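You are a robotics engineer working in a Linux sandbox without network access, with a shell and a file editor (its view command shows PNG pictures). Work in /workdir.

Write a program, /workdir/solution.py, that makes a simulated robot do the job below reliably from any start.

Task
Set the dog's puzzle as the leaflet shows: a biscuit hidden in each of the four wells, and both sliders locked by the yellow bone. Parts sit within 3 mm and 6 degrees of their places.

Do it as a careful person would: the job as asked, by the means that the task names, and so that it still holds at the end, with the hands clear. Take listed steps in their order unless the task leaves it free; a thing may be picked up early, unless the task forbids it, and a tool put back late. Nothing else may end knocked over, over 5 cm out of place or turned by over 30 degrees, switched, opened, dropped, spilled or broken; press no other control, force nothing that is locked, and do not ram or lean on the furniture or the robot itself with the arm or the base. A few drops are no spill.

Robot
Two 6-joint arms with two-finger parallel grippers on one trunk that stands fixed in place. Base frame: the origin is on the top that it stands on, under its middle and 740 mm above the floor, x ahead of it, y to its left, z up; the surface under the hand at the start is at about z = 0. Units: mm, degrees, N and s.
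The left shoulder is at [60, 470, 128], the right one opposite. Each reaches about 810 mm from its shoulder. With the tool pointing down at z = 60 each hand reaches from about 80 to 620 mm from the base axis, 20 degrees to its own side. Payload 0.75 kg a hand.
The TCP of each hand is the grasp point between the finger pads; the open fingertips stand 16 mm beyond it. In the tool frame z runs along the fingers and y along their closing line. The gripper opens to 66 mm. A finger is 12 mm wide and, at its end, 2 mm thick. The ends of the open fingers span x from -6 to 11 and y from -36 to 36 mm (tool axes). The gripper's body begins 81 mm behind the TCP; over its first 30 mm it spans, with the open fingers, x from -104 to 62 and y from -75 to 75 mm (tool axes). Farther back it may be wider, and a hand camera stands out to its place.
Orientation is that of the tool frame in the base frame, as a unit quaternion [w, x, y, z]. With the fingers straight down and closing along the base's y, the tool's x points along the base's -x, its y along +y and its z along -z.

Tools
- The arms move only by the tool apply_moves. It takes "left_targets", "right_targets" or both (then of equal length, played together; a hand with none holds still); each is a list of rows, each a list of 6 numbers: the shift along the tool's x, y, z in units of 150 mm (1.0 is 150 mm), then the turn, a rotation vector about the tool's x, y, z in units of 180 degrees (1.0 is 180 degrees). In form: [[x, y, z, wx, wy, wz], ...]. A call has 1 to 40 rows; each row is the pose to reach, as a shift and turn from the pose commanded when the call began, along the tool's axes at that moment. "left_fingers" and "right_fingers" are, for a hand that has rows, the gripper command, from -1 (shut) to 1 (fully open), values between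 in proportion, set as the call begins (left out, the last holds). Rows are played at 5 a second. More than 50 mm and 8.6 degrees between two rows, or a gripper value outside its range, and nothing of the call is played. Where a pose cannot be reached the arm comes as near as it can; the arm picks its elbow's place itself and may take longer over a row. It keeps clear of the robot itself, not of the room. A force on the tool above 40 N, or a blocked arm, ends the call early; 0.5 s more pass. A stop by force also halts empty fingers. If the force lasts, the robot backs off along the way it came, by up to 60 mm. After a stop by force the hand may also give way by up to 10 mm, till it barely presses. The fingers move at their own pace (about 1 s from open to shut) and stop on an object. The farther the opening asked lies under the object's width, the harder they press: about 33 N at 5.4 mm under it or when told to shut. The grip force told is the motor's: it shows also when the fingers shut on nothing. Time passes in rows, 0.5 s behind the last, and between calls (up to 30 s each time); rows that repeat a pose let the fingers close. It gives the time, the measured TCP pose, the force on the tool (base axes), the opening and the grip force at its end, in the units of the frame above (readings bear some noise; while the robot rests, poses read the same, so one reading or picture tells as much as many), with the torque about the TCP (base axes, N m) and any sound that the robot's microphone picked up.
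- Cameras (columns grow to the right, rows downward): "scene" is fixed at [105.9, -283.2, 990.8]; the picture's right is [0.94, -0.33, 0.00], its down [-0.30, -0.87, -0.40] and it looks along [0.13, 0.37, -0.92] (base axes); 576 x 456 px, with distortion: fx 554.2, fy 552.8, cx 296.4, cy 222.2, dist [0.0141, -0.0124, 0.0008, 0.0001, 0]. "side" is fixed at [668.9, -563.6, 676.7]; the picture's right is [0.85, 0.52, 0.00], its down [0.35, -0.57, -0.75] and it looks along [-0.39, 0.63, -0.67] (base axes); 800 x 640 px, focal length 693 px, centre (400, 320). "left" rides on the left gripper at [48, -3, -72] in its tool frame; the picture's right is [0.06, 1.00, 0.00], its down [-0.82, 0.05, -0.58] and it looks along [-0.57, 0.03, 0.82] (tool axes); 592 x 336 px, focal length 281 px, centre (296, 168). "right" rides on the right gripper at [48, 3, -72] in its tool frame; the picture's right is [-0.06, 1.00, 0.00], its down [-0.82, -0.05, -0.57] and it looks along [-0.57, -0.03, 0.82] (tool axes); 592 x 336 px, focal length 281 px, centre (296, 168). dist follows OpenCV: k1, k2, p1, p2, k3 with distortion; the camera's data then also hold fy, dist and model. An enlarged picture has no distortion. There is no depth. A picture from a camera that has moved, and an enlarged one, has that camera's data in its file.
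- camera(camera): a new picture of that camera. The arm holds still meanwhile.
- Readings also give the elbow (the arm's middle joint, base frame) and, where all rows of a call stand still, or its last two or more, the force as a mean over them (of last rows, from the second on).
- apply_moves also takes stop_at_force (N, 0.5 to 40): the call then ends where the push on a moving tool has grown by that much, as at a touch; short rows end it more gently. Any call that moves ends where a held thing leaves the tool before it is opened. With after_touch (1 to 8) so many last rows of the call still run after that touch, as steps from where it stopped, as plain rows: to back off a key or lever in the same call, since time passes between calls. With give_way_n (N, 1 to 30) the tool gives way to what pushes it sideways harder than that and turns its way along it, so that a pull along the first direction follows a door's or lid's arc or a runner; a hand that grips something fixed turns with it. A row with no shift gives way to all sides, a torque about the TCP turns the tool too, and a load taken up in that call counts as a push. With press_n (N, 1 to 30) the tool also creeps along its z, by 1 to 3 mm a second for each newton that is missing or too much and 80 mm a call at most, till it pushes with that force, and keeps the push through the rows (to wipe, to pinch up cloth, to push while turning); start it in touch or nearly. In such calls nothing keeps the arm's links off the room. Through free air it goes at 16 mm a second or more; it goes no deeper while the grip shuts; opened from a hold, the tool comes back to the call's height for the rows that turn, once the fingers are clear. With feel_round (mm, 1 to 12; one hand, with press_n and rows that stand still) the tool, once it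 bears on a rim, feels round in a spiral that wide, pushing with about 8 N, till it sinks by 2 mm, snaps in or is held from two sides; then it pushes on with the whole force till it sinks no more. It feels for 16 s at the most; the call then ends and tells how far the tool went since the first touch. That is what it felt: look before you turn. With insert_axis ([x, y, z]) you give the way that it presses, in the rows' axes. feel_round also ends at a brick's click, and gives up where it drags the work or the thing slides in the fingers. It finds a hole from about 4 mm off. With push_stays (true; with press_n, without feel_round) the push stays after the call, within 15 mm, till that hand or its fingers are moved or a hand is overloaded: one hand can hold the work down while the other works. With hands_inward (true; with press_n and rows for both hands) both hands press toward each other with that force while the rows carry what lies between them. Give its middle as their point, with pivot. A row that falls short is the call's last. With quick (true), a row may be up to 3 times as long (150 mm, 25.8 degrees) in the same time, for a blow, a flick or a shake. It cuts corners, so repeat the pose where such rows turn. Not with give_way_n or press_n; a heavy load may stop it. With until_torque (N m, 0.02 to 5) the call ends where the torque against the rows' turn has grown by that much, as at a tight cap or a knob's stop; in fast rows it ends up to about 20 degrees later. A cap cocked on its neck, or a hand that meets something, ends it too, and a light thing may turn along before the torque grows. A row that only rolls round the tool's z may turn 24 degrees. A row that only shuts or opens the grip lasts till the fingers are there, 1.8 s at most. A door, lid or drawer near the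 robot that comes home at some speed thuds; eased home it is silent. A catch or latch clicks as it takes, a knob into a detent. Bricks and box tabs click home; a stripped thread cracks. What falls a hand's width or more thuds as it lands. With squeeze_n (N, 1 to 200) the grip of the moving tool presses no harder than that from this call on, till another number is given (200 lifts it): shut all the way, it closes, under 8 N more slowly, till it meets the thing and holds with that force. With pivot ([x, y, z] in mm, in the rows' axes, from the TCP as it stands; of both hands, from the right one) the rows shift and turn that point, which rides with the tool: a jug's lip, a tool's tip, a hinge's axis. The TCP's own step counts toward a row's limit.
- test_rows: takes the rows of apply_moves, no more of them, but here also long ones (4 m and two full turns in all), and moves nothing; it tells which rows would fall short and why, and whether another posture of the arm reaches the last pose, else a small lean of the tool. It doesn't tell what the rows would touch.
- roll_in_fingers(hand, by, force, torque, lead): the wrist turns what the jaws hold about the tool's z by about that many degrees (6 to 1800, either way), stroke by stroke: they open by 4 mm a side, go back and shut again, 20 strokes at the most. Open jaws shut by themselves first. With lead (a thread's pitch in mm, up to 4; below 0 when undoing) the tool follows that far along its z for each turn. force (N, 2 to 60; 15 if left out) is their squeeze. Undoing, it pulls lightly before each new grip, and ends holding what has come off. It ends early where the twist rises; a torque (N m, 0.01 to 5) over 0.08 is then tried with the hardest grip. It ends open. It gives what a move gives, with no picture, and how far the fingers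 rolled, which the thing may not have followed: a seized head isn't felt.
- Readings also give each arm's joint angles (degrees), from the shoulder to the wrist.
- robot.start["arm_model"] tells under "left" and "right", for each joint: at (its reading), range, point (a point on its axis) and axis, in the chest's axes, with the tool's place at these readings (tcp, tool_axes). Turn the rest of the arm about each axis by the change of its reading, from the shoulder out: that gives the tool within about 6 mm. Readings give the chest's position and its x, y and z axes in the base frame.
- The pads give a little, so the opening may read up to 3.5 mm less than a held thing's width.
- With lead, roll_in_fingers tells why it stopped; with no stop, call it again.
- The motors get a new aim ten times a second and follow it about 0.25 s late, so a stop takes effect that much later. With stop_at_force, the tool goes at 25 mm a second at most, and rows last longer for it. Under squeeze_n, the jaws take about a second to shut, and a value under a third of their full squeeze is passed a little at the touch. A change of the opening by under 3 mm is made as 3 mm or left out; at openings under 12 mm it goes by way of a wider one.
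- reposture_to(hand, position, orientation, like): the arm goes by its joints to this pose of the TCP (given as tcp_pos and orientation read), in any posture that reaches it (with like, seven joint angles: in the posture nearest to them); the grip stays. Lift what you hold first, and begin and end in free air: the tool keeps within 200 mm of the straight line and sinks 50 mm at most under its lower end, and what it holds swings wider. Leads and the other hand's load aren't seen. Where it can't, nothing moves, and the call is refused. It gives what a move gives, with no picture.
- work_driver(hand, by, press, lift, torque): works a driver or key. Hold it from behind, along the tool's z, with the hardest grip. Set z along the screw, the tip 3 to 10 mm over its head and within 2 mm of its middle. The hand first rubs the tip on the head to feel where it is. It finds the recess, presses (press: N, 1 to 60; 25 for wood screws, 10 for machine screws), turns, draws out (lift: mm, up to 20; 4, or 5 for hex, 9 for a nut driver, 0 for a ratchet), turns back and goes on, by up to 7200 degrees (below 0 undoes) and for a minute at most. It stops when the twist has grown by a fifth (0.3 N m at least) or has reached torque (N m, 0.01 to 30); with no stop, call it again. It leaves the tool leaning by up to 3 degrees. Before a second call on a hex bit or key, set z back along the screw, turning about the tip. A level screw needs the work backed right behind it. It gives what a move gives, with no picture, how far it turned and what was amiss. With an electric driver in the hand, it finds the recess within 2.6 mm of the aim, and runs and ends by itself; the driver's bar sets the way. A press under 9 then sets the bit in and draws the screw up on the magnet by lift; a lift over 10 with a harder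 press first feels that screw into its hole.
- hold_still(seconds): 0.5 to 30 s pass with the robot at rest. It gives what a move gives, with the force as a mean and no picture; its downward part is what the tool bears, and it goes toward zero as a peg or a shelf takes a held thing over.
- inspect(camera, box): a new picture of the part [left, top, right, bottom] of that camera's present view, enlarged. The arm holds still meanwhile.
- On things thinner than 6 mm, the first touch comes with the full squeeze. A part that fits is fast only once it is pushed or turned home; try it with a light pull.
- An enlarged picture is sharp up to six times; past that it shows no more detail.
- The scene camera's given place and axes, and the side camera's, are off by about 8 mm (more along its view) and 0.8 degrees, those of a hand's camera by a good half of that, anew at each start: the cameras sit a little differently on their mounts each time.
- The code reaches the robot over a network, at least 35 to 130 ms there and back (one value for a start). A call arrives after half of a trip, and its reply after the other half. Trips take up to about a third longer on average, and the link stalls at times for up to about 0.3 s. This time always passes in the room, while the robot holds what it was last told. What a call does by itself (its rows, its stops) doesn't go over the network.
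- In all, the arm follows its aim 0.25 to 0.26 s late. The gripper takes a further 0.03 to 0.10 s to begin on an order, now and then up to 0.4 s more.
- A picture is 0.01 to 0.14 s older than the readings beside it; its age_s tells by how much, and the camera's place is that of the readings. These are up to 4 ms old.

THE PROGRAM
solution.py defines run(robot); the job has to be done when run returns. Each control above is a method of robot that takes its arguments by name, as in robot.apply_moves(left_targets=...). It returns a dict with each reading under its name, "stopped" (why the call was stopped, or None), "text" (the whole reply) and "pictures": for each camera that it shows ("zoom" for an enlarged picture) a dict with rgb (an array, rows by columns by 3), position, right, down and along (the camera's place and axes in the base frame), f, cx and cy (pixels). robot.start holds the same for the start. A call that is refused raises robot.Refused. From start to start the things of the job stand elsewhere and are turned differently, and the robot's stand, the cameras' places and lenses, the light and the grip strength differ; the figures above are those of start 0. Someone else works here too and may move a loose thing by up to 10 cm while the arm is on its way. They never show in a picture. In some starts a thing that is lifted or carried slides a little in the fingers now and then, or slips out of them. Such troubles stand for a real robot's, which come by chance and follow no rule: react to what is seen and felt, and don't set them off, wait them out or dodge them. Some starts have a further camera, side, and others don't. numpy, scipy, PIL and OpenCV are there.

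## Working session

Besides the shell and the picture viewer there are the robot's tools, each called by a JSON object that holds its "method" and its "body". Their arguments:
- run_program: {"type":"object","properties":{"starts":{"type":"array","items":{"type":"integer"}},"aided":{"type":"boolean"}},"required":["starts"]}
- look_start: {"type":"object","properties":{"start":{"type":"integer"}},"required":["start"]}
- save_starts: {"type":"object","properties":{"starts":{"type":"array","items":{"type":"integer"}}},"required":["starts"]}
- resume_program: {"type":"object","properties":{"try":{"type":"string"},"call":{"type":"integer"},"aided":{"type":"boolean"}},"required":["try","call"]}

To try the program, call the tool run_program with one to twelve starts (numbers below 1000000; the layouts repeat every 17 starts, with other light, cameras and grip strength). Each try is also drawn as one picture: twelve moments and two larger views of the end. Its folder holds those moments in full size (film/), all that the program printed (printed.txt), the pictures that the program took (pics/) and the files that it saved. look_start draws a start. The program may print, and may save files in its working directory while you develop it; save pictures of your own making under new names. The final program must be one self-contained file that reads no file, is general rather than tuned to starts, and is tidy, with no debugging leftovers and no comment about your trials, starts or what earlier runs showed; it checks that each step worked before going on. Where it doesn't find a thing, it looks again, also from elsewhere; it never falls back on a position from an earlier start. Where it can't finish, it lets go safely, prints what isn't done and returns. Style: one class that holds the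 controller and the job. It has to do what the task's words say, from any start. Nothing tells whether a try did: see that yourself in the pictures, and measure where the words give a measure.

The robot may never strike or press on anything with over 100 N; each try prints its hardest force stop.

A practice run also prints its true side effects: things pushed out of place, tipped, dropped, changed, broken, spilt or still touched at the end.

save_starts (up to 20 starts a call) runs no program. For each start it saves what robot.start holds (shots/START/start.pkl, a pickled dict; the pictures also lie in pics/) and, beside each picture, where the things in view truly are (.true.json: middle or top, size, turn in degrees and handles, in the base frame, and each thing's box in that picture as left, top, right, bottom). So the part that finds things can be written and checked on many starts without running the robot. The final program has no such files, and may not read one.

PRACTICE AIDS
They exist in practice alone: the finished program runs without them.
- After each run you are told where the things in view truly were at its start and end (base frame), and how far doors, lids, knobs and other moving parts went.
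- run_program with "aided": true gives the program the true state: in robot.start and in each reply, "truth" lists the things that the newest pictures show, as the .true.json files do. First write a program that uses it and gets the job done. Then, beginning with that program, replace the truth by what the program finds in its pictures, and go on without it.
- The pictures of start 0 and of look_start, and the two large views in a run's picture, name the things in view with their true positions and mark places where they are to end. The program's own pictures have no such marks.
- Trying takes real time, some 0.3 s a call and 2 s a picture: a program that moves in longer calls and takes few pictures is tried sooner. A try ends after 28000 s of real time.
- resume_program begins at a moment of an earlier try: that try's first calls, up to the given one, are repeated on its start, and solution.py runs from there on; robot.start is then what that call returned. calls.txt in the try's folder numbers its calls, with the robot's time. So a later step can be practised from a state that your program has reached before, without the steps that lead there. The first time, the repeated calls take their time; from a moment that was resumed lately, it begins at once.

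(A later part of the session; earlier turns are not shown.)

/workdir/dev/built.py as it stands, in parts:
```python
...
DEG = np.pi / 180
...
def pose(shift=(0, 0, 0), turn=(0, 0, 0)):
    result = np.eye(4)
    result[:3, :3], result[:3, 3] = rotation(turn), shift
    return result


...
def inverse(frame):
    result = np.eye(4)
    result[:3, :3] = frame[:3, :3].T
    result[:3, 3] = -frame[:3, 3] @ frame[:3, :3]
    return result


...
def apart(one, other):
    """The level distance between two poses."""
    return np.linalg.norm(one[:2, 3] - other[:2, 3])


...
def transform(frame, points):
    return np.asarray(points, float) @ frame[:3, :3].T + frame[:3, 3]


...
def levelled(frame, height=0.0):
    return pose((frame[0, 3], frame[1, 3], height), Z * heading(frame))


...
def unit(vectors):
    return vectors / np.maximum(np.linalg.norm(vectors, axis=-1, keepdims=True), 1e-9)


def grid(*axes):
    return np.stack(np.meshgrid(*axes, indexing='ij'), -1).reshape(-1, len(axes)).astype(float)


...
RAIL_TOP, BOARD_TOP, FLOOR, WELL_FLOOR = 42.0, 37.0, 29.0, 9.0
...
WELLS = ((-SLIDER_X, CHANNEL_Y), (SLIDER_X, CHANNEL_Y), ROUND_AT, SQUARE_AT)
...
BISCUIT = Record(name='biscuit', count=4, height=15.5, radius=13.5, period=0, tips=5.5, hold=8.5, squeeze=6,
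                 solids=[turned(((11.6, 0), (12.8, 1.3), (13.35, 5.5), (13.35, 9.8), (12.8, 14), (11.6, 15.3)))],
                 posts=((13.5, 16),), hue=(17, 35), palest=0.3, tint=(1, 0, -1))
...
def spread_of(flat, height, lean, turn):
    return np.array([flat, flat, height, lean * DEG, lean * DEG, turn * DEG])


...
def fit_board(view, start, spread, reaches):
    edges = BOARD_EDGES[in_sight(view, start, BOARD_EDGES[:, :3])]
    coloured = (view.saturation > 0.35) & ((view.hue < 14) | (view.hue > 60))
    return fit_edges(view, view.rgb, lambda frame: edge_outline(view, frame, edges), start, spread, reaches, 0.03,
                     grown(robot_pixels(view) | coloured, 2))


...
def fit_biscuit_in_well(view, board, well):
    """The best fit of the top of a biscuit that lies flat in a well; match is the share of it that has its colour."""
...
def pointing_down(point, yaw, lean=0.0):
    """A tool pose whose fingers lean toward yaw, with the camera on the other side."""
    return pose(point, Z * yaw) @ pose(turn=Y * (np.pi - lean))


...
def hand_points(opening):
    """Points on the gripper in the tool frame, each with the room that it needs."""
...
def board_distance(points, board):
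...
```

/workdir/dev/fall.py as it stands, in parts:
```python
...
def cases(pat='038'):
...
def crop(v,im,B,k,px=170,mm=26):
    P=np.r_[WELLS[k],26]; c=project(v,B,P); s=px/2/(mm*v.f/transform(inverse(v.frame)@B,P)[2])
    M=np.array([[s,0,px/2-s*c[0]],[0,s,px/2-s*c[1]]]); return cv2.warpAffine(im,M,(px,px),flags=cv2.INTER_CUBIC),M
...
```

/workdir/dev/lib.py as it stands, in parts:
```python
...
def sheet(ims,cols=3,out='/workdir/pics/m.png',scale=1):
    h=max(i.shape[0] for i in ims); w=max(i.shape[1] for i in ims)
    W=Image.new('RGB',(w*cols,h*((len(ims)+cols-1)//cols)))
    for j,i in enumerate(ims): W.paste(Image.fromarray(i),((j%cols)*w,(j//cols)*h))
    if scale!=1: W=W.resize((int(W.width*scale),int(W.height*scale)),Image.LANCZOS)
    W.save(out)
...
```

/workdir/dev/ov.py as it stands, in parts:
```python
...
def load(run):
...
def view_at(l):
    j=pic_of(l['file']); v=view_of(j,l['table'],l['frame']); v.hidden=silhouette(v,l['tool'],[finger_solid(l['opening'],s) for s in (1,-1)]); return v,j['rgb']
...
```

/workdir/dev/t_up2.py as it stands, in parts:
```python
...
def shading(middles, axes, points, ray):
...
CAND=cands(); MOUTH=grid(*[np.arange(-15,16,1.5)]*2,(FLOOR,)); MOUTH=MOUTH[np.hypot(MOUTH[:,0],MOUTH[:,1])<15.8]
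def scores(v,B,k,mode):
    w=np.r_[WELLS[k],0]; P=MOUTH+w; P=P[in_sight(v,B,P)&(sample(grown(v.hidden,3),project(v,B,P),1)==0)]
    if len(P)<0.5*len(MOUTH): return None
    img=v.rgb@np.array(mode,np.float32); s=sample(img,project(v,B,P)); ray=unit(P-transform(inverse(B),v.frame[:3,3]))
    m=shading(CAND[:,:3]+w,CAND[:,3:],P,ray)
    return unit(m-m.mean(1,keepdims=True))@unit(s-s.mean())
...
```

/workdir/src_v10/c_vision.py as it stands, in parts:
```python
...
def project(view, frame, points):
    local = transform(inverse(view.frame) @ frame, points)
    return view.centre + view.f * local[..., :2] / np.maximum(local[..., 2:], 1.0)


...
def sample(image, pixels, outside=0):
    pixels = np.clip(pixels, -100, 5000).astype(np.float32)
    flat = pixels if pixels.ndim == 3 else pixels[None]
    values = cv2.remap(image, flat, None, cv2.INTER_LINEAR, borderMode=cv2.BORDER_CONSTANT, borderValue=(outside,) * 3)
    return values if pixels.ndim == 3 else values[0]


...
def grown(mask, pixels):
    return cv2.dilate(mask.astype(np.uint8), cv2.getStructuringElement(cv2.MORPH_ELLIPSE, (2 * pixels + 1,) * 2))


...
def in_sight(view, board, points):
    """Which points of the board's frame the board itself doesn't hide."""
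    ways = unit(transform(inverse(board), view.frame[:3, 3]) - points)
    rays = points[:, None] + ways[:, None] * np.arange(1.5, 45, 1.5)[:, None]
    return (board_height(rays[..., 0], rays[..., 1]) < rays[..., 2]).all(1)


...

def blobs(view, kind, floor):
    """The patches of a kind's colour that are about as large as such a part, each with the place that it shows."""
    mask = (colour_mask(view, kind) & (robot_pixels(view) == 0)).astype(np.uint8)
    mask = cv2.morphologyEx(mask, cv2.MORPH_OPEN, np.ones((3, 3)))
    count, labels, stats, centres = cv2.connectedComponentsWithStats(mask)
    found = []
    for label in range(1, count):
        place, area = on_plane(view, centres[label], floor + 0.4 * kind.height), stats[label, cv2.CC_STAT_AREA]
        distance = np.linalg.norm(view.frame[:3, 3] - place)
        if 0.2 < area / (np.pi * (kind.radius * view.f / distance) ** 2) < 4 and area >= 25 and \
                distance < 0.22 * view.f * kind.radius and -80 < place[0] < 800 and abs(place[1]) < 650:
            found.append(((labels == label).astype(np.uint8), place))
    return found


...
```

```bash
cd /workdir/dev; python3 - <<'E'
from fall import *
ims=[]
for want in (0,180):
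    n=0
    for c in cases():
        t=c['true']
        if t and t['tilt']==want and t['p'][2]<18 and n<6:
            n+=1; l,ok,B=c['looks'][1]; v,im=view_at(l); x,_=crop(v,im,B,c['well'],200); cv2.putText(x,str(want),(2,14),0,.5,(255,0,0),1); ims.append(x)
sheet(ims,6)
E
cat ../shots/0/pics/000_scene.true.json | python3 -c "
import json,sys
for t in json.load(sys.stdin)['things'][:3]: print(t)"
```

```text
{'name': 'dog puzzle board', 'centre': [356.0, 23.0, 21.0], 'size': [210.0, 184.0, 42.0], 'yaw': -84.0, 'tilt': 0, 'foot_top_z': [0.0, 42.0], 'box': [312, 185, 416, 319]}
{'name': 'dog biscuit', 'centre': [188.0, 38.0, 8.0], 'size': [26.0, 26.0, 16.0], 'yaw': -76.0, 'tilt': 0, 'foot_top_z': [0.0, 16.0], 'box': [283, 263, 297, 278]}
{'name': 'dog biscuit', 'centre': [165.0, 224.0, 8.0], 'size': [26.0, 26.0, 16.0], 'yaw': 82.0, 'tilt': 0, 'foot_top_z': [0.0, 16.0], 'box': [244, 184, 258, 198]}
```

View /workdir/pics/m.png

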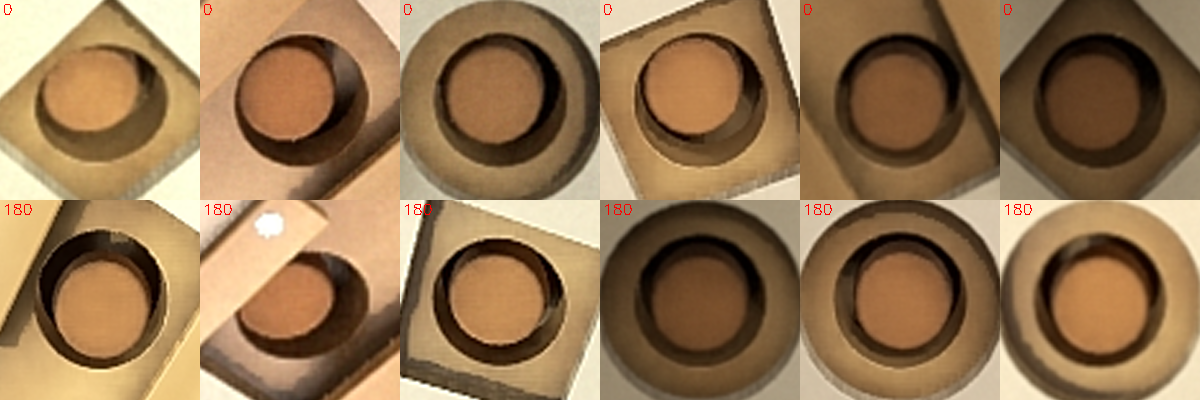

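```bash
cd /workdir/dev; cat > t_up3.py <<'E'
from t_up2 import *
import t_up2
out=[]; edge=CAND[:,5]<0.5; flat=CAND[:,5]>0.99
for d in sorted(glob.glob('/workdir/runs/036_start*'))[int(sys.argv[1])::2]:
    run=d.split('/')[-1]; L,m=load(run)
    for c,l in L.items():
        if l['board'] is None or l['held'] or any(n!='biscuit' for n,_ in l['placed']) or l['opening']<60: continue
        v,im=view_at(l); B=l['board']
        f=fit_board(v,levelled(B),spread_of(2, 0.7, 0.25, 1), (6, 4, 3, 2, 2))
        if f.share<0.8 or f.count<50: continue
        B=f.pose
        for k in range(4):
            dist=np.linalg.norm(transform(B,(*WELLS[k],29))-v.frame[:3,3])
            if dist>300: continue
            s=scores(v,B,k,(1,-.5,-.5))
            if s is None: continue
            full=any(np.linalg.norm(p[:2,3]-WELLS[k])<8 for n,p in l['placed'])
            out.append((full,s[edge].max(),s[flat].max(),dist,run,c,k))
for full in (0,1):
    A=np.array([o[1:4] for o in out if o[0]==full]); print(full,len(A),np.percentile(A,[5,50,95,99,100],axis=0).T)
print(sorted([(round(o[1],2),round(o[2],2),o[0],round(o[3]),*o[4:]) for o in out if o[1]>o[2]],reverse=True)[:8])
E
export OMP_NUM_THREADS=1; python3 t_up3.py 0 > /tmp/a.txt 2>&1 & sleep 1; python3 t_up3.py 1 > /tmp/b.txt 2>&1; wait; cat /tmp/a.txt /tmp/b.txt
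```

```text
0 87 [[  0.22   0.55   0.73   0.75   0.78]
 [ -0.52  -0.08   0.26   0.42   0.50]
 [193.89 244.82 289.65 298.65 299.28]]
1 92 [[   0.57    0.84    0.90    0.92    0.93]
 [   0.79    0.88    0.94    0.95    0.96]
 [ 158.30  177.13  242.57  265.14  275.09]]
[(np.float64(0.93), np.float64(0.91), True, 172, '036_start126', 104, 0), (np.float64(0.92), np.float64(0.91), True, 172, '036_start120', 147, 1), (np.float64(0.91), np.float64(0.9), True, 211, '036_start118', 201, 1), (np.float64(0.89), np.float64(0.87), True, 223, '036_start128', 251, 2), (np.float64(0.89), np.float64(0.86), True, 193, '036_start128', 248, 2), (np.float64(0.88), np.float64(0.87), True, 206, '036_start126', 108, 1), (np.float64(0.88), np.float64(0.87), True, 184, '036_start120', 238, 2), (np.float64(0.88), np.float64(0.86), True, 202, '036_start122', 121, 0)]
0 86 [[  0.21   0.57   0.71   0.77   0.78]
 [ -0.45  -0.03   0.38   0.43   0.49]
 [183.71 238.55 282.94 289.47 290.39]]
1 84 [[   0.54    0.84    0.90    0.92    0.93]
 [   0.78    0.88    0.92    0.94    0.95]
 [ 154.31  173.83  227.68  283.95  286.93]]
[(np.float64(0.93), np.float64(0.93), True, 174, '036_start123', 98, 0), (np.float64(0.92), np.float64(0.9), True, 167, '036_start125', 123, 1), (np.float64(0.9), np.float64(0.86), True, 167, '036_start121', 125, 3), (np.float64(0.89), np.float64(0.7), True, 220, '036_start127', 138, 3), (np.float64(0.88), np.float64(0.88), True, 206, '036_start129', 170, 2), (np.float64(0.87), np.float64(0.87), True, 147, '036_start119', 198, 1), (np.float64(0.87), np.float64(0.82), True, 164, '036_start127', 110, 3), (np.float64(0.87), np.float64(0.78), True, 204, '036_start127', 135, 3)]
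```

```bash
cd /workdir/dev; cat > t_up4.py <<'E'
from t_up2 import *
for c in cases():
    t=c['true']
    if t is None: continue
    row=[]
    for l,ok,B in c['looks']:
        v=view_at(l)[0]; frame=pose((*WELLS[c['well']],9)); fit=fit_biscuit_in_well(v,B,frame); at=inverse(B)@fit.pose
        inside = fit.match > 0.2 or apart(at, frame) < 4.3
        row.append(('OK ' if inside and fit.share > 0.76 and fit.count >= 20 else '-- ')+'%.2f'%fit.share)
    if t['p'][2]>18 or any(r[0]=='-' for r in row): print(c['run'],c['well'],t['tilt'],t['p'][2],row)
E
OMP_NUM_THREADS=1 python3 t_up4.py
```

```text
038_start0 1 90 22.0 ['-- 0.53', '-- 0.62', '-- 0.57', '-- 0.72']
038_start0 2 90 22.0 ['-- 0.27', '-- 0.62', '-- 0.55', '-- 0.60']
038_start0 3 0 17.0 ['-- 0.95', 'OK 0.93', 'OK 0.80', 'OK 1.00']
038_start1 3 90 22.0 ['-- 0.25', '-- 0.62', '-- 0.47', '-- 0.65']
038_start106 1 90 22.0 ['-- 0.25', '-- 0.60', '-- 0.65', '-- 0.45']
038_start106 0 90 22.0 ['-- 0.41', '-- 0.53', '-- 0.45', '-- 0.62']
038_start106 2 109 24.0 ['-- 0.65', '-- 0.65', 'OK 0.80', '-- 0.75']
038_start12 1 90 22.0 ['-- 0.62', '-- 0.55', '-- 0.62', '-- 0.53']
038_start12 0 90 22.0 ['-- 0.57', '-- 0.62', '-- 0.57', '-- 0.50']
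038_start12 2 90 22.0 ['-- 0.40', '-- 0.68', 'OK 0.85', '-- 0.50']
038_start13 1 90 22.0 ['-- 0.60', '-- 0.47', '-- 0.60', '-- 0.62']
038_start3 1 90 22.0 ['-- 0.45', '-- 0.47', '-- 0.75', '-- 0.55']
038_start3 0 90 22.0 ['-- 0.30', '-- 0.60', '-- 0.70', '-- 0.45']
038_start3 3 90 22.0 ['-- 0.57', '-- 0.53', '-- 0.60', '-- 0.68']
038_start3 2 90 22.0 ['-- 0.75', '-- 0.60', '-- 0.68', '-- 0.53']
038_start4 1 90 22.0 ['-- 0.57', '-- 0.57', '-- 0.70', '-- 0.42']
038_start4 0 90 22.0 ['-- 0.67', '-- 0.57', 'OK 0.78', '-- 0.45']
038_start4 2 135 24.0 ['-- 0.68', '-- 0.75', 'OK 0.85', 'OK 0.97']
038_start4 3 90 22.0 ['-- 0.25', '-- 0.53', '-- 0.47', '-- 0.70']
038_start5 3 90 22.0 ['-- 0.70', '-- 0.50', '-- 0.62', '-- 0.45']
038_start6 3 90 22.0 ['-- 0.42', '-- 0.65', '-- 0.57', '-- 0.55']
038_start6 0 90 22.0 ['-- 0.00', '-- 0.55', '-- 0.60', '-- 0.62']
038_start7 2 0 37.0 ['-- 0.17', '-- 0.20', '-- 0.50', '-- 0.15']
038_start8 2 111 24.0 ['-- 0.53', '-- 0.75', '-- 0.72', 'OK 0.85']
038_start8 3 90 22.0 ['-- 0.45', '-- 0.57', '-- 0.45', '-- 0.70']
038_start8 0 90 22.0 ['-- 0.50', '-- 0.68', '-- 0.55', '-- 0.45']
038_start9 0 90 22.0 ['-- 0.72', '-- 0.57', '-- 0.53', '-- 0.62']
038_start9 3 90 22.0 ['-- 0.23', '-- 0.65', '-- 0.45', '-- 0.60']
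```

```bash
cd /workdir/dev; cat ../runs/03[2-6]_*/trace.txt | grep 'INSPECT biscuit' | awk '{print $5,$7}' | sort | uniq -c | tr '\n' ';'; cat > t_up4.py <<'E'
from t_up2 import *
edge=CAND[:,5]<0.8; flat=CAND[:,5]>0.99
for c in cases():
    t=c['true']
    if t is None: continue
    row=[]
    for l,ok,B in c['looks']:
        v=view_at(l)[0]; frame=pose((*WELLS[c['well']],9)); fit=fit_biscuit_in_well(v,B,frame); at=inverse(B)@fit.pose
        inside = fit.match > 0.2 or apart(at, frame) < 4.3
        s=scores(v,B,c['well'],(1,-.5,-.5))
        row.append(('OK ' if inside and fit.share > 0.76 and fit.count >= 20 else '-- ')+'%.2f'%fit.share+(' none     ' if s is None else ' e%.2f f%.2f'%(s[edge].max(),s[flat].max())))
    if t['p'][2]<18 or any(r[0]=='O' for r in row): print(c['run'][4:],c['well'],t['tilt'],t['p'][2],' | '.join(row))
E
OMP_NUM_THREADS=1 python3 t_up4.py
```

```text
      2 False 0.00;      1 False 0.33;      1 False 0.40;      1 False 0.65;      1 False 0.70;      1 False 0.72;      1 False 0.73;      1 False 0.74;      2 False 0.75;      1 True 0.76;      1 True 0.78;      1 True 0.79;      3 True 0.80;      4 True 0.82;      2 True 0.83;      1 True 0.84;     10 True 0.85;      7 True 0.86;      2 True 0.87;      5 True 0.88;     10 True 0.89;     15 True 0.90;      8 True 0.91;      6 True 0.92;     20 True 0.93;      9 True 0.94;     44 True 0.95;      7 True 0.96;    123 True 0.97;    257 True 1.00;start0 0 180 17.0 OK 1.00 e0.87 f0.91 | OK 1.00 e0.86 f0.88 | OK 1.00 e0.82 f0.85 | OK 1.00 e0.87 f0.89
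start0 3 0 17.0 -- 0.95 e0.55 f0.80 | OK 0.93 e0.86 f0.88 | OK 0.80 e0.88 f0.90 | OK 1.00 e0.83 f0.87
start1 0 0 17.0 OK 0.88 e0.89 f0.87 | OK 1.00 e0.86 f0.81 | OK 0.88 e0.86 f0.81 | OK 1.00 e0.87 f0.81
start1 2 0 17.0 OK 0.95 e0.56 f0.85 | OK 0.95 e0.85 f0.85 | OK 1.00 e0.85 f0.88 | OK 1.00 e0.82 f0.85
start1 1 180 17.0 OK 1.00 e0.86 f0.91 | OK 0.93 e0.88 f0.90 | OK 1.00 e0.81 f0.85 | OK 0.95 e0.84 f0.83
start106 2 109 24.0 -- 0.65 e0.89 f0.78 | -- 0.65 e0.90 f0.75 | OK 0.80 e0.87 f0.75 | -- 0.75 e0.90 f0.75
start106 3 0 17.0 OK 1.00 e0.85 f0.71 | OK 1.00 e0.82 f0.78 | OK 1.00 e0.83 f0.79 | OK 1.00 e0.83 f0.78
start12 3 180 17.0 OK 1.00 e0.84 f0.84 | OK 1.00 e0.82 f0.85 | OK 1.00 e0.82 f0.86 | OK 1.00 e0.84 f0.84
start12 2 90 22.0 -- 0.40 e0.92 f0.68 | -- 0.68 e0.90 f0.73 | OK 0.85 e0.91 f0.69 | -- 0.50 e0.92 f0.66
start13 0 0 17.0 OK 1.00 e0.85 f0.87 | OK 1.00 e0.82 f0.84 | OK 0.97 e0.84 f0.85 | OK 0.95 e0.82 f0.85
start13 3 0 17.0 OK 0.95 e0.84 f0.86 | OK 1.00 e0.82 f0.84 | OK 1.00 e0.83 f0.83 | OK 0.97 e0.84 f0.85
start13 2 180 17.0 OK 0.78 e0.91 f0.93 | OK 0.97 e0.83 f0.84 | OK 1.00 e0.84 f0.83 | OK 1.00 e0.82 f0.86
start4 0 90 22.0 -- 0.67 e0.90 f0.43 | -- 0.57 e0.89 f0.71 | OK 0.78 e0.89 f0.72 | -- 0.45 e0.91 f0.61
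start4 2 135 24.0 -- 0.68 e0.83 f0.83 | -- 0.75 e0.85 f0.82 | OK 0.85 e0.85 f0.79 | OK 0.97 e0.86 f0.85
start5 1 0 17.0 OK 1.00 e0.86 f0.86 | OK 1.00 e0.84 f0.85 | OK 1.00 e0.83 f0.82 | OK 1.00 e0.86 f0.87
start5 0 0 17.0 OK 1.00 e0.83 f0.75 | OK 1.00 e0.85 f0.81 | OK 1.00 e0.82 f0.79 | OK 1.00 e0.82 f0.85
start5 2 180 17.0 OK 0.97 e0.88 f0.89 | OK 0.97 e0.83 f0.83 | OK 0.97 e0.83 f0.86 | OK 0.95 e0.83 f0.84
start6 2 180 17.0 OK 1.00 e0.85 f0.88 | OK 0.97 e0.82 f0.89 | OK 1.00 e0.84 f0.87 | OK 1.00 e0.86 f0.89
start6 1 180 17.0 OK 1.00 e0.90 f0.89 | OK 1.00 e0.82 f0.79 | OK 1.00 e0.83 f0.83 | OK 1.00 e0.82 f0.81
start7 1 180 17.0 OK 1.00 e0.86 f0.86 | OK 0.97 e0.83 f0.84 | OK 0.93 e0.83 f0.83 | OK 1.00 e0.85 f0.86
start7 0 180 17.0 OK 0.87 e0.92 f0.90 | OK 0.97 e0.82 f0.78 | OK 0.88 e0.80 f0.84 | OK 1.00 e0.82 f0.78
start7 3 180 17.0 OK 1.00 e0.75 f0.76 | OK 1.00 e0.82 f0.86 | OK 0.97 e0.82 f0.88 | OK 0.97 e0.83 f0.84
start8 2 111 24.0 -- 0.53 e0.89 f0.69 | -- 0.75 e0.92 f0.75 | -- 0.72 e0.90 f0.74 | OK 0.85 e0.89 f0.73
start8 1 0 17.0 OK 1.00 e0.88 f0.94 | OK 1.00 e0.86 f0.88 | OK 1.00 e0.84 f0.86 | OK 0.88 e0.89 f0.90
start9 1 180 17.0 OK 1.00 e0.79 f0.79 | OK 0.97 e0.81 f0.82 | OK 1.00 e0.82 f0.82 | OK 1.00 e0.81 f0.79
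start9 2 180 17.0 OK 1.00 e0.84 f0.82 | OK 0.97 e0.81 f0.81 | OK 0.82 e0.82 f0.83 | OK 1.00 e0.84 f0.79
```

```bash
cd /workdir/dev; cat > t_up5.py <<'E'
from t_up2 import *
for c in cases():
    t=c['true']
    if t is None or t['p'][2]<18 or t['p'][2]>30: continue
    V=[(view_at(l)[0],B) for l,ok,B in c['looks'][1:2]]
    J=scores(*V[0],c['well'],(1,-.5,-.5)); J=np.where(CAND[:,5]<.8,J,-1); b=CAND[J.argmax()]; axis=b[3:]
    top=b[:3]+np.r_[WELLS[c['well']],0]+9*unit(Z-axis*axis[2]); top[2]=31.5
    row=[]
    for op in (26.5,22):
        best=[]
        for dy in (0,15,-15):
            tool=pointing_down(top,np.arctan2(-axis[0],axis[1])+dy*DEG)@pose((-2.7,0,-16)); loc=hand_points(op)
            best.append((board_distance(transform(tool,loc[:,:3]),pose())-loc[:,3]).min())
        row.append(np.array(best))
    print(c['run'][4:],c['well'],t['tilt'],t['p'][:2],d(b),'%.2f'%J.max(),*row)
E
OMP_NUM_THREADS=1 python3 t_up5.py
```

```text
start0 1 90 [ 2.61 -0.29]  2.0  1.5 a 90 t90 0.93 [-1.46 -2.48 -1.46] [-1.46 -1.46 -1.46]
start0 2 90 [-2.70 -2.04] -3.0 -0.5 a 10 t90 0.91 [ 0.50  0.50  0.50] [ 0.50  0.50  0.50]
start1 3 90 [-0.82  2.42]  0.0  0.0 a110 t68 0.90 [ 0.50  0.50  0.50] [ 0.50  0.50  0.50]
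start106 1 90 [ 0.50  2.00]  1.0  2.3 a120 t90 0.92 [-2.48 -1.46 -2.48] [-1.46 -1.46 -1.46]
start106 0 90 [ 2.50  0.00]  3.5 -0.9 a 20 t90 0.90 [ 0.50 -1.46  0.50] [ 0.50 -1.46  0.50]
start106 2 109 [ 2.00  1.00]  1.3  0.7 a 30 t90 0.90 [ 0.50  0.50  0.50] [ 1.00  1.00  1.00]
start12 1 90 [ 1.51 -1.18]  1.4 -0.5 a160 t90 0.90 [ 0.50  0.50 -1.46] [ 1.00  1.00  0.04]
start12 0 90 [ 1.07  0.47]  1.7  1.0 a120 t90 0.92 [-1.46 -1.46 -1.46] [-1.46 -1.46 -1.46]
start12 2 90 [-1.71 -2.15] -2.2 -1.1 a 80 t90 0.90 [ 0.50  0.50  0.50] [ 0.50  1.00  0.50]
start13 1 90 [ 1.51 -1.12]  1.9 -0.7 a 70 t90 0.90 [-1.46 -1.46 -1.46] [-1.46 -1.46 -1.46]
start3 1 90 [ 1.68  0.22]  1.4  0.5 a 20 t90 0.93 [ 0.50 -1.46  0.50] [ 1.00  0.04  1.00]
start3 0 90 [-2.15  1.62] -2.6  2.5 a170 t90 0.90 [ 0.50  0.50 -1.46] [ 0.50  0.50  0.04]
start3 3 90 [-2.18  1.57] -2.4  0.7 a110 t90 0.92 [ 0.50  0.50  0.50] [ 0.50  0.50  1.00]
start3 2 90 [-1.34  2.16] -1.1  2.2 a170 t90 0.93 [ 0.50  0.50  0.50] [ 0.50  1.00  0.50]
start4 1 90 [-2.50  1.00] -1.3  0.7 a150 t90 0.91 [-1.46  0.50 -1.46] [ 0.04  1.00 -1.46]
start4 0 90 [-0.50  0.00] -0.3  1.5 a100 t90 0.89 [-1.46 -2.48 -1.46] [-1.46 -1.46 -1.46]
start4 2 135 [-2.00  0.00] -2.5 -0.3 a 60 t45 0.85 [ 0.50  0.50  0.50] [ 0.50  0.50  0.50]
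start4 3 90 [ 2.00 -1.00]  3.5 -0.9 a 20 t90 0.91 [-0.98  0.50  0.50] [ 0.50  0.50  0.50]
start5 3 90 [ 4.75 -1.28]  4.2 -1.5 a160 t90 0.93 [-0.98  0.50 -0.98] [ 0.50  0.50  0.50]
start6 3 90 [ 1.11  2.77]  0.6  2.4 a130 t90 0.92 [ 0.50  0.50  0.50] [ 0.50  1.00  0.50]
start6 0 90 [-1.86  0.28] -2.4 -0.6 a140 t90 0.90 [-1.46  0.50 -1.46] [ 0.04  0.50 -1.46]
start8 2 111 [-1.09  1.75]  0.0  0.0 a140 t90 0.92 [ 0.50  0.50  0.50] [ 2.50  2.50  2.50]
start8 3 90 [-0.95  0.60]  0.0  0.0 a100 t90 0.91 [ 0.50  0.50  0.50] [ 2.50  2.50  2.50]
start8 0 90 [ 1.95  1.07]  2.3  1.0 a150 t90 0.91 [-1.46  0.50 -1.46] [ 0.04  0.50 -1.46]
start9 0 90 [ 0.57  1.27]  0.0  0.0 a 90 t90 0.92 [-1.46 -1.46 -1.46] [ 0.04 -1.46 -1.46]
start9 3 90 [-0.20 -0.77] -1.4 -2.1 a110 t90 0.92 [ 0.50  0.50  0.50] [ 0.50  1.00  0.50]
```

```bash
cd /workdir; python3 - <<'E'
import re
p='src/c_vision.py'; s=open(p).read()
new='''def shading(middles, axes, points, rays):
    """How light each of some biscuits looks, lit from above, along rays through points; 0 where a ray misses it."""
    radius, half = 13.0, 7.3
    start, along = points - middles[:, None], axes @ rays.T
    height = np.einsum('cnk,ck->cn', start, axes)
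    aside, across = start - height[..., None] * axes[:, None], rays - along[..., None] * axes[:, None]
    a, b = np.square(across).sum(2) + 1e-9, (aside * across).sum(2)
    chord = b * b - a * (np.square(aside).sum(2) - radius ** 2)
    band = [(side * np.sqrt(abs(chord)) - b) / a for side in (-1, 1)]
    faces = np.sort([(side * half - height) / along for side in (-1, 1)], axis=0)
    hit = (chord > 0) & (np.maximum(band[0], faces[0]) < np.minimum(band[1], faces[1]))
    band_up, face_up = (aside[..., 2] + band[0] * across[..., 2]) / radius, -np.sign(along) * axes[:, 2:]
    return hit * (0.2 + np.maximum(np.where(band[0] > faces[0], band_up, face_up), 0))


def fit_biscuit_on_edge(view, board, well):
    """The raised biscuit that best explains the light in a well's mouth; lead is its match less that of a flat one."""
    mouth = grid(*[np.arange(-15, 16, 1.5)] * 2, (FLOOR - WELL_FLOOR,))
    mouth = transform(well, mouth[np.hypot(mouth[:, 0], mouth[:, 1]) < 15.8])
    pixels = project(view, board, mouth)
    seen = in_sight(view, board, mouth) & (sample(grown(view.hidden, 3), pixels, 1) == 0)
    if seen.mean() < 0.5:
        return Record(match=0.0, lead=0.0)
    shifts = [(x, y) for x, y in grid(np.arange(-4.5, 5, 1.5), (-2, 0, 2)) if np.hypot(0.75 * x, y) < 3.9]
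    frames = np.array([well @ pose(turn=Z * yaw * DEG) @ pose((*shift, height), Y * tip * DEG)
                       for tip, height, turns in ((0, 7.7, 4), (45, 15, 36), (68, 15, 36), (90, 13.3, 18))
                       for yaw in np.arange(turns) * (10 if tip else 45) for shift in shifts])
    rays = unit(mouth[seen] - transform(inverse(board), view.frame[:3, 3]))
    light = shading(frames[:, :3, 3], frames[:, :3, 2], mouth[seen], rays)
    warmth = sample(view.rgb, pixels[seen]) @ (1, -0.5, -0.5)
    matches, flat = unit(light - light.mean(1, keepdims=True)) @ unit(warmth - warmth.mean()), frames[:, 2, 2] > 0.99
    best = np.where(flat, -1, matches).argmax()
    return Record(pose=board @ frames[best] @ pose(-Z * BISCUIT.height / 2), match=matches[best],
                  lead=matches[best] - matches[flat].max())


def blobs('''
s=s.replace('def blobs(',new,1); open(p,'w').write(s)
E
cd dev; cat > t_up6.py <<'E'
from fall import *
t0=time.time(); n=0
for c in cases():
    t=c['true']
    if t is None: continue
    row=[]
    for l,ok,B in c['looks']:
        v=view_at(l)[0]; frame=pose((*WELLS[c['well']],9)); fit=fit_biscuit_in_well(v,B,frame); at=inverse(B)@fit.pose
        inside = fit.match > 0.2 or apart(at, frame) < 4.3
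        e=fit_biscuit_on_edge(v,B,frame); n+=1
        row.append(('OK ' if inside and fit.share-1.5*max(e.lead,0) > 0.76 and fit.count >= 20 else '-- ')+'%.2f m%.2f l%5.2f'%(fit.share,e.match,e.lead))
    print(c['run'][9:].ljust(3),c['well'],'%3d'%t['tilt'],t['p'][2],' | '.join(row))
print((time.time()-t0)/n)
E
OMP_NUM_THREADS=1 python3 t_up6.py | sort -k4,4 -k3,3
```

```text
0.12129031245907147
0   3   0 17.0 -- 0.95 m0.55 l-0.26 | OK 0.93 m0.86 l-0.05 | OK 0.80 m0.88 l-0.02 | OK 1.00 m0.83 l-0.04
1   0   0 17.0 OK 0.88 m0.89 l-0.02 | OK 1.00 m0.86 l-0.02 | OK 0.88 m0.86 l 0.00 | OK 1.00 m0.87 l-0.00
1   2   0 17.0 OK 0.95 m0.56 l-0.30 | OK 0.95 m0.85 l-0.01 | OK 1.00 m0.85 l-0.03 | OK 1.00 m0.82 l-0.04
106 3   0 17.0 OK 1.00 m0.85 l-0.00 | OK 1.00 m0.82 l-0.04 | OK 1.00 m0.83 l-0.05 | OK 1.00 m0.83 l-0.01
13  0   0 17.0 OK 1.00 m0.85 l-0.03 | OK 1.00 m0.82 l-0.04 | OK 0.97 m0.84 l-0.02 | OK 0.95 m0.82 l-0.03
13  3   0 17.0 OK 0.95 m0.84 l-0.03 | OK 1.00 m0.82 l-0.04 | OK 1.00 m0.83 l-0.00 | OK 0.97 m0.84 l-0.03
5   0   0 17.0 OK 1.00 m0.83 l 0.06 | OK 1.00 m0.85 l 0.02 | OK 1.00 m0.82 l 0.01 | OK 1.00 m0.82 l-0.03
5   1   0 17.0 OK 1.00 m0.86 l-0.02 | OK 1.00 m0.84 l-0.02 | OK 1.00 m0.83 l 0.00 | OK 1.00 m0.86 l-0.02
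8   1   0 17.0 OK 1.00 m0.88 l-0.06 | OK 1.00 m0.86 l-0.03 | OK 1.00 m0.84 l-0.03 | OK 0.88 m0.89 l-0.03
0   0 180 17.0 OK 1.00 m0.87 l-0.04 | OK 1.00 m0.86 l-0.03 | OK 1.00 m0.82 l-0.03 | OK 1.00 m0.87 l-0.02
1   1 180 17.0 OK 1.00 m0.86 l-0.07 | OK 0.93 m0.88 l-0.03 | OK 1.00 m0.81 l-0.04 | OK 0.95 m0.84 l 0.00
12  3 180 17.0 OK 1.00 m0.84 l-0.03 | OK 1.00 m0.82 l-0.05 | OK 1.00 m0.82 l-0.05 | OK 1.00 m0.84 l-0.04
13  2 180 17.0 OK 0.78 m0.91 l-0.03 | OK 0.97 m0.83 l-0.04 | OK 1.00 m0.84 l-0.02 | OK 1.00 m0.82 l-0.05
5   2 180 17.0 OK 0.97 m0.88 l-0.02 | OK 0.97 m0.83 l-0.03 | OK 0.97 m0.83 l-0.05 | OK 0.95 m0.83 l-0.03
6   1 180 17.0 OK 1.00 m0.90 l-0.04 | OK 1.00 m0.82 l-0.01 | OK 1.00 m0.83 l-0.06 | OK 1.00 m0.82 l-0.02
6   2 180 17.0 OK 1.00 m0.85 l-0.03 | OK 0.97 m0.82 l-0.06 | OK 1.00 m0.84 l-0.04 | OK 1.00 m0.86 l-0.04
7   0 180 17.0 OK 0.87 m0.92 l 0.00 | OK 0.97 m0.82 l 0.03 | OK 0.88 m0.80 l-0.05 | OK 1.00 m0.82 l-0.01
7   1 180 17.0 OK 1.00 m0.86 l-0.02 | OK 0.97 m0.83 l-0.04 | OK 0.93 m0.83 l-0.02 | OK 1.00 m0.85 l-0.02
7   3 180 17.0 OK 1.00 m0.75 l-0.02 | OK 1.00 m0.82 l-0.04 | OK 0.97 m0.82 l-0.06 | OK 0.97 m0.83 l-0.02
9   1 180 17.0 OK 1.00 m0.79 l-0.00 | OK 0.97 m0.81 l-0.02 | OK 1.00 m0.82 l-0.03 | OK 1.00 m0.81 l 0.02
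9   2 180 17.0 OK 1.00 m0.84 l 0.02 | OK 0.97 m0.81 l-0.01 | OK 0.82 m0.82 l-0.03 | OK 1.00 m0.84 l 0.03
0   1  90 22.0 -- 0.53 m0.91 l 0.28 | -- 0.62 m0.93 l 0.25 | -- 0.57 m0.92 l 0.30 | -- 0.72 m0.92 l 0.19
0   2  90 22.0 -- 0.27 m0.80 l 0.58 | -- 0.62 m0.91 l 0.25 | -- 0.55 m0.92 l 0.27 | -- 0.60 m0.93 l 0.26
1   3  90 22.0 -- 0.25 m0.89 l 0.64 | -- 0.62 m0.90 l 0.21 | -- 0.47 m0.91 l 0.24 | -- 0.65 m0.90 l 0.22
106 0  90 22.0 -- 0.41 m0.90 l 0.34 | -- 0.53 m0.90 l 0.23 | -- 0.45 m0.92 l 0.25 | -- 0.62 m0.90 l 0.21
106 1  90 22.0 -- 0.25 m0.90 l 0.67 | -- 0.60 m0.92 l 0.22 | -- 0.65 m0.92 l 0.17 | -- 0.45 m0.93 l 0.24
12  0  90 22.0 -- 0.57 m0.89 l 0.24 | -- 0.62 m0.92 l 0.24 | -- 0.57 m0.91 l 0.30 | -- 0.50 m0.93 l 0.30
12  1  90 22.0 -- 0.62 m0.89 l 0.27 | -- 0.55 m0.90 l 0.27 | -- 0.62 m0.89 l 0.22 | -- 0.53 m0.93 l 0.29
12  2  90 22.0 -- 0.40 m0.92 l 0.22 | -- 0.68 m0.90 l 0.16 | -- 0.85 m0.91 l 0.15 | -- 0.50 m0.92 l 0.25
13  1  90 22.0 -- 0.60 m0.90 l 0.24 | -- 0.47 m0.90 l 0.26 | -- 0.60 m0.91 l 0.25 | -- 0.62 m0.91 l 0.23
3   0  90 22.0 -- 0.30 m0.92 l 0.67 | -- 0.60 m0.90 l 0.19 | -- 0.70 m0.86 l 0.17 | -- 0.45 m0.93 l 0.33
3   1  90 22.0 -- 0.45 m0.93 l 0.33 | -- 0.47 m0.93 l 0.32 | -- 0.75 m0.89 l 0.21 | -- 0.55 m0.91 l 0.17
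3   2  90 22.0 -- 0.75 m0.92 l 0.25 | -- 0.60 m0.93 l 0.23 | -- 0.68 m0.92 l 0.19 | -- 0.53 m0.94 l 0.34
3   3  90 22.0 -- 0.57 m0.91 l 0.29 | -- 0.53 m0.92 l 0.14 | -- 0.60 m0.91 l 0.12 | -- 0.68 m0.92 l 0.21
4   0  90 22.0 -- 0.67 m0.90 l 0.30 | -- 0.57 m0.89 l 0.18 | -- 0.78 m0.89 l 0.16 | -- 0.45 m0.91 l 0.29
4   1  90 22.0 -- 0.57 m0.89 l 0.24 | -- 0.57 m0.91 l 0.22 | -- 0.70 m0.91 l 0.19 | -- 0.42 m0.91 l 0.28
4   3  90 22.0 -- 0.25 m0.87 l 0.31 | -- 0.53 m0.91 l 0.26 | -- 0.47 m0.92 l 0.23 | -- 0.70 m0.90 l 0.21
5   3  90 22.0 -- 0.70 m0.89 l 0.25 | -- 0.50 m0.93 l 0.20 | -- 0.62 m0.91 l 0.22 | -- 0.45 m0.92 l 0.21
6   0  90 22.0 -- 0.00 m0.00 l 0.00 | -- 0.55 m0.90 l 0.28 | -- 0.60 m0.92 l 0.23 | -- 0.62 m0.91 l 0.22
6   3  90 22.0 -- 0.42 m0.90 l 0.20 | -- 0.65 m0.92 l 0.23 | -- 0.57 m0.90 l 0.17 | -- 0.55 m0.91 l 0.30
8   0  90 22.0 -- 0.50 m0.89 l 0.28 | -- 0.68 m0.91 l 0.18 | -- 0.55 m0.91 l 0.18 | -- 0.45 m0.90 l 0.30
8   3  90 22.0 -- 0.45 m0.93 l 0.27 | -- 0.57 m0.91 l 0.20 | -- 0.45 m0.92 l 0.33 | -- 0.70 m0.94 l 0.22
9   0  90 22.0 -- 0.72 m0.92 l 0.19 | -- 0.57 m0.92 l 0.24 | -- 0.53 m0.93 l 0.30 | -- 0.62 m0.92 l 0.19
9   3  90 22.0 -- 0.23 m0.89 l 0.53 | -- 0.65 m0.92 l 0.23 | -- 0.45 m0.91 l 0.24 | -- 0.60 m0.91 l 0.24
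106 2 109 24.0 -- 0.65 m0.89 l 0.10 | -- 0.65 m0.90 l 0.15 | -- 0.80 m0.87 l 0.12 | -- 0.75 m0.90 l 0.14
8   2 111 24.0 -- 0.53 m0.89 l 0.15 | -- 0.75 m0.92 l 0.17 | -- 0.72 m0.90 l 0.16 | -- 0.85 m0.89 l 0.16
4   2 135 24.0 -- 0.68 m0.83 l-0.00 | -- 0.75 m0.85 l 0.01 | OK 0.85 m0.85 l 0.03 | OK 0.97 m0.86 l-0.01
7   2   0 37.0 -- 0.17 m0.82 l 0.26 | -- 0.20 m0.86 l 0.11 | -- 0.50 m0.86 l 0.01 | -- 0.15 m0.76 l 0.28
```

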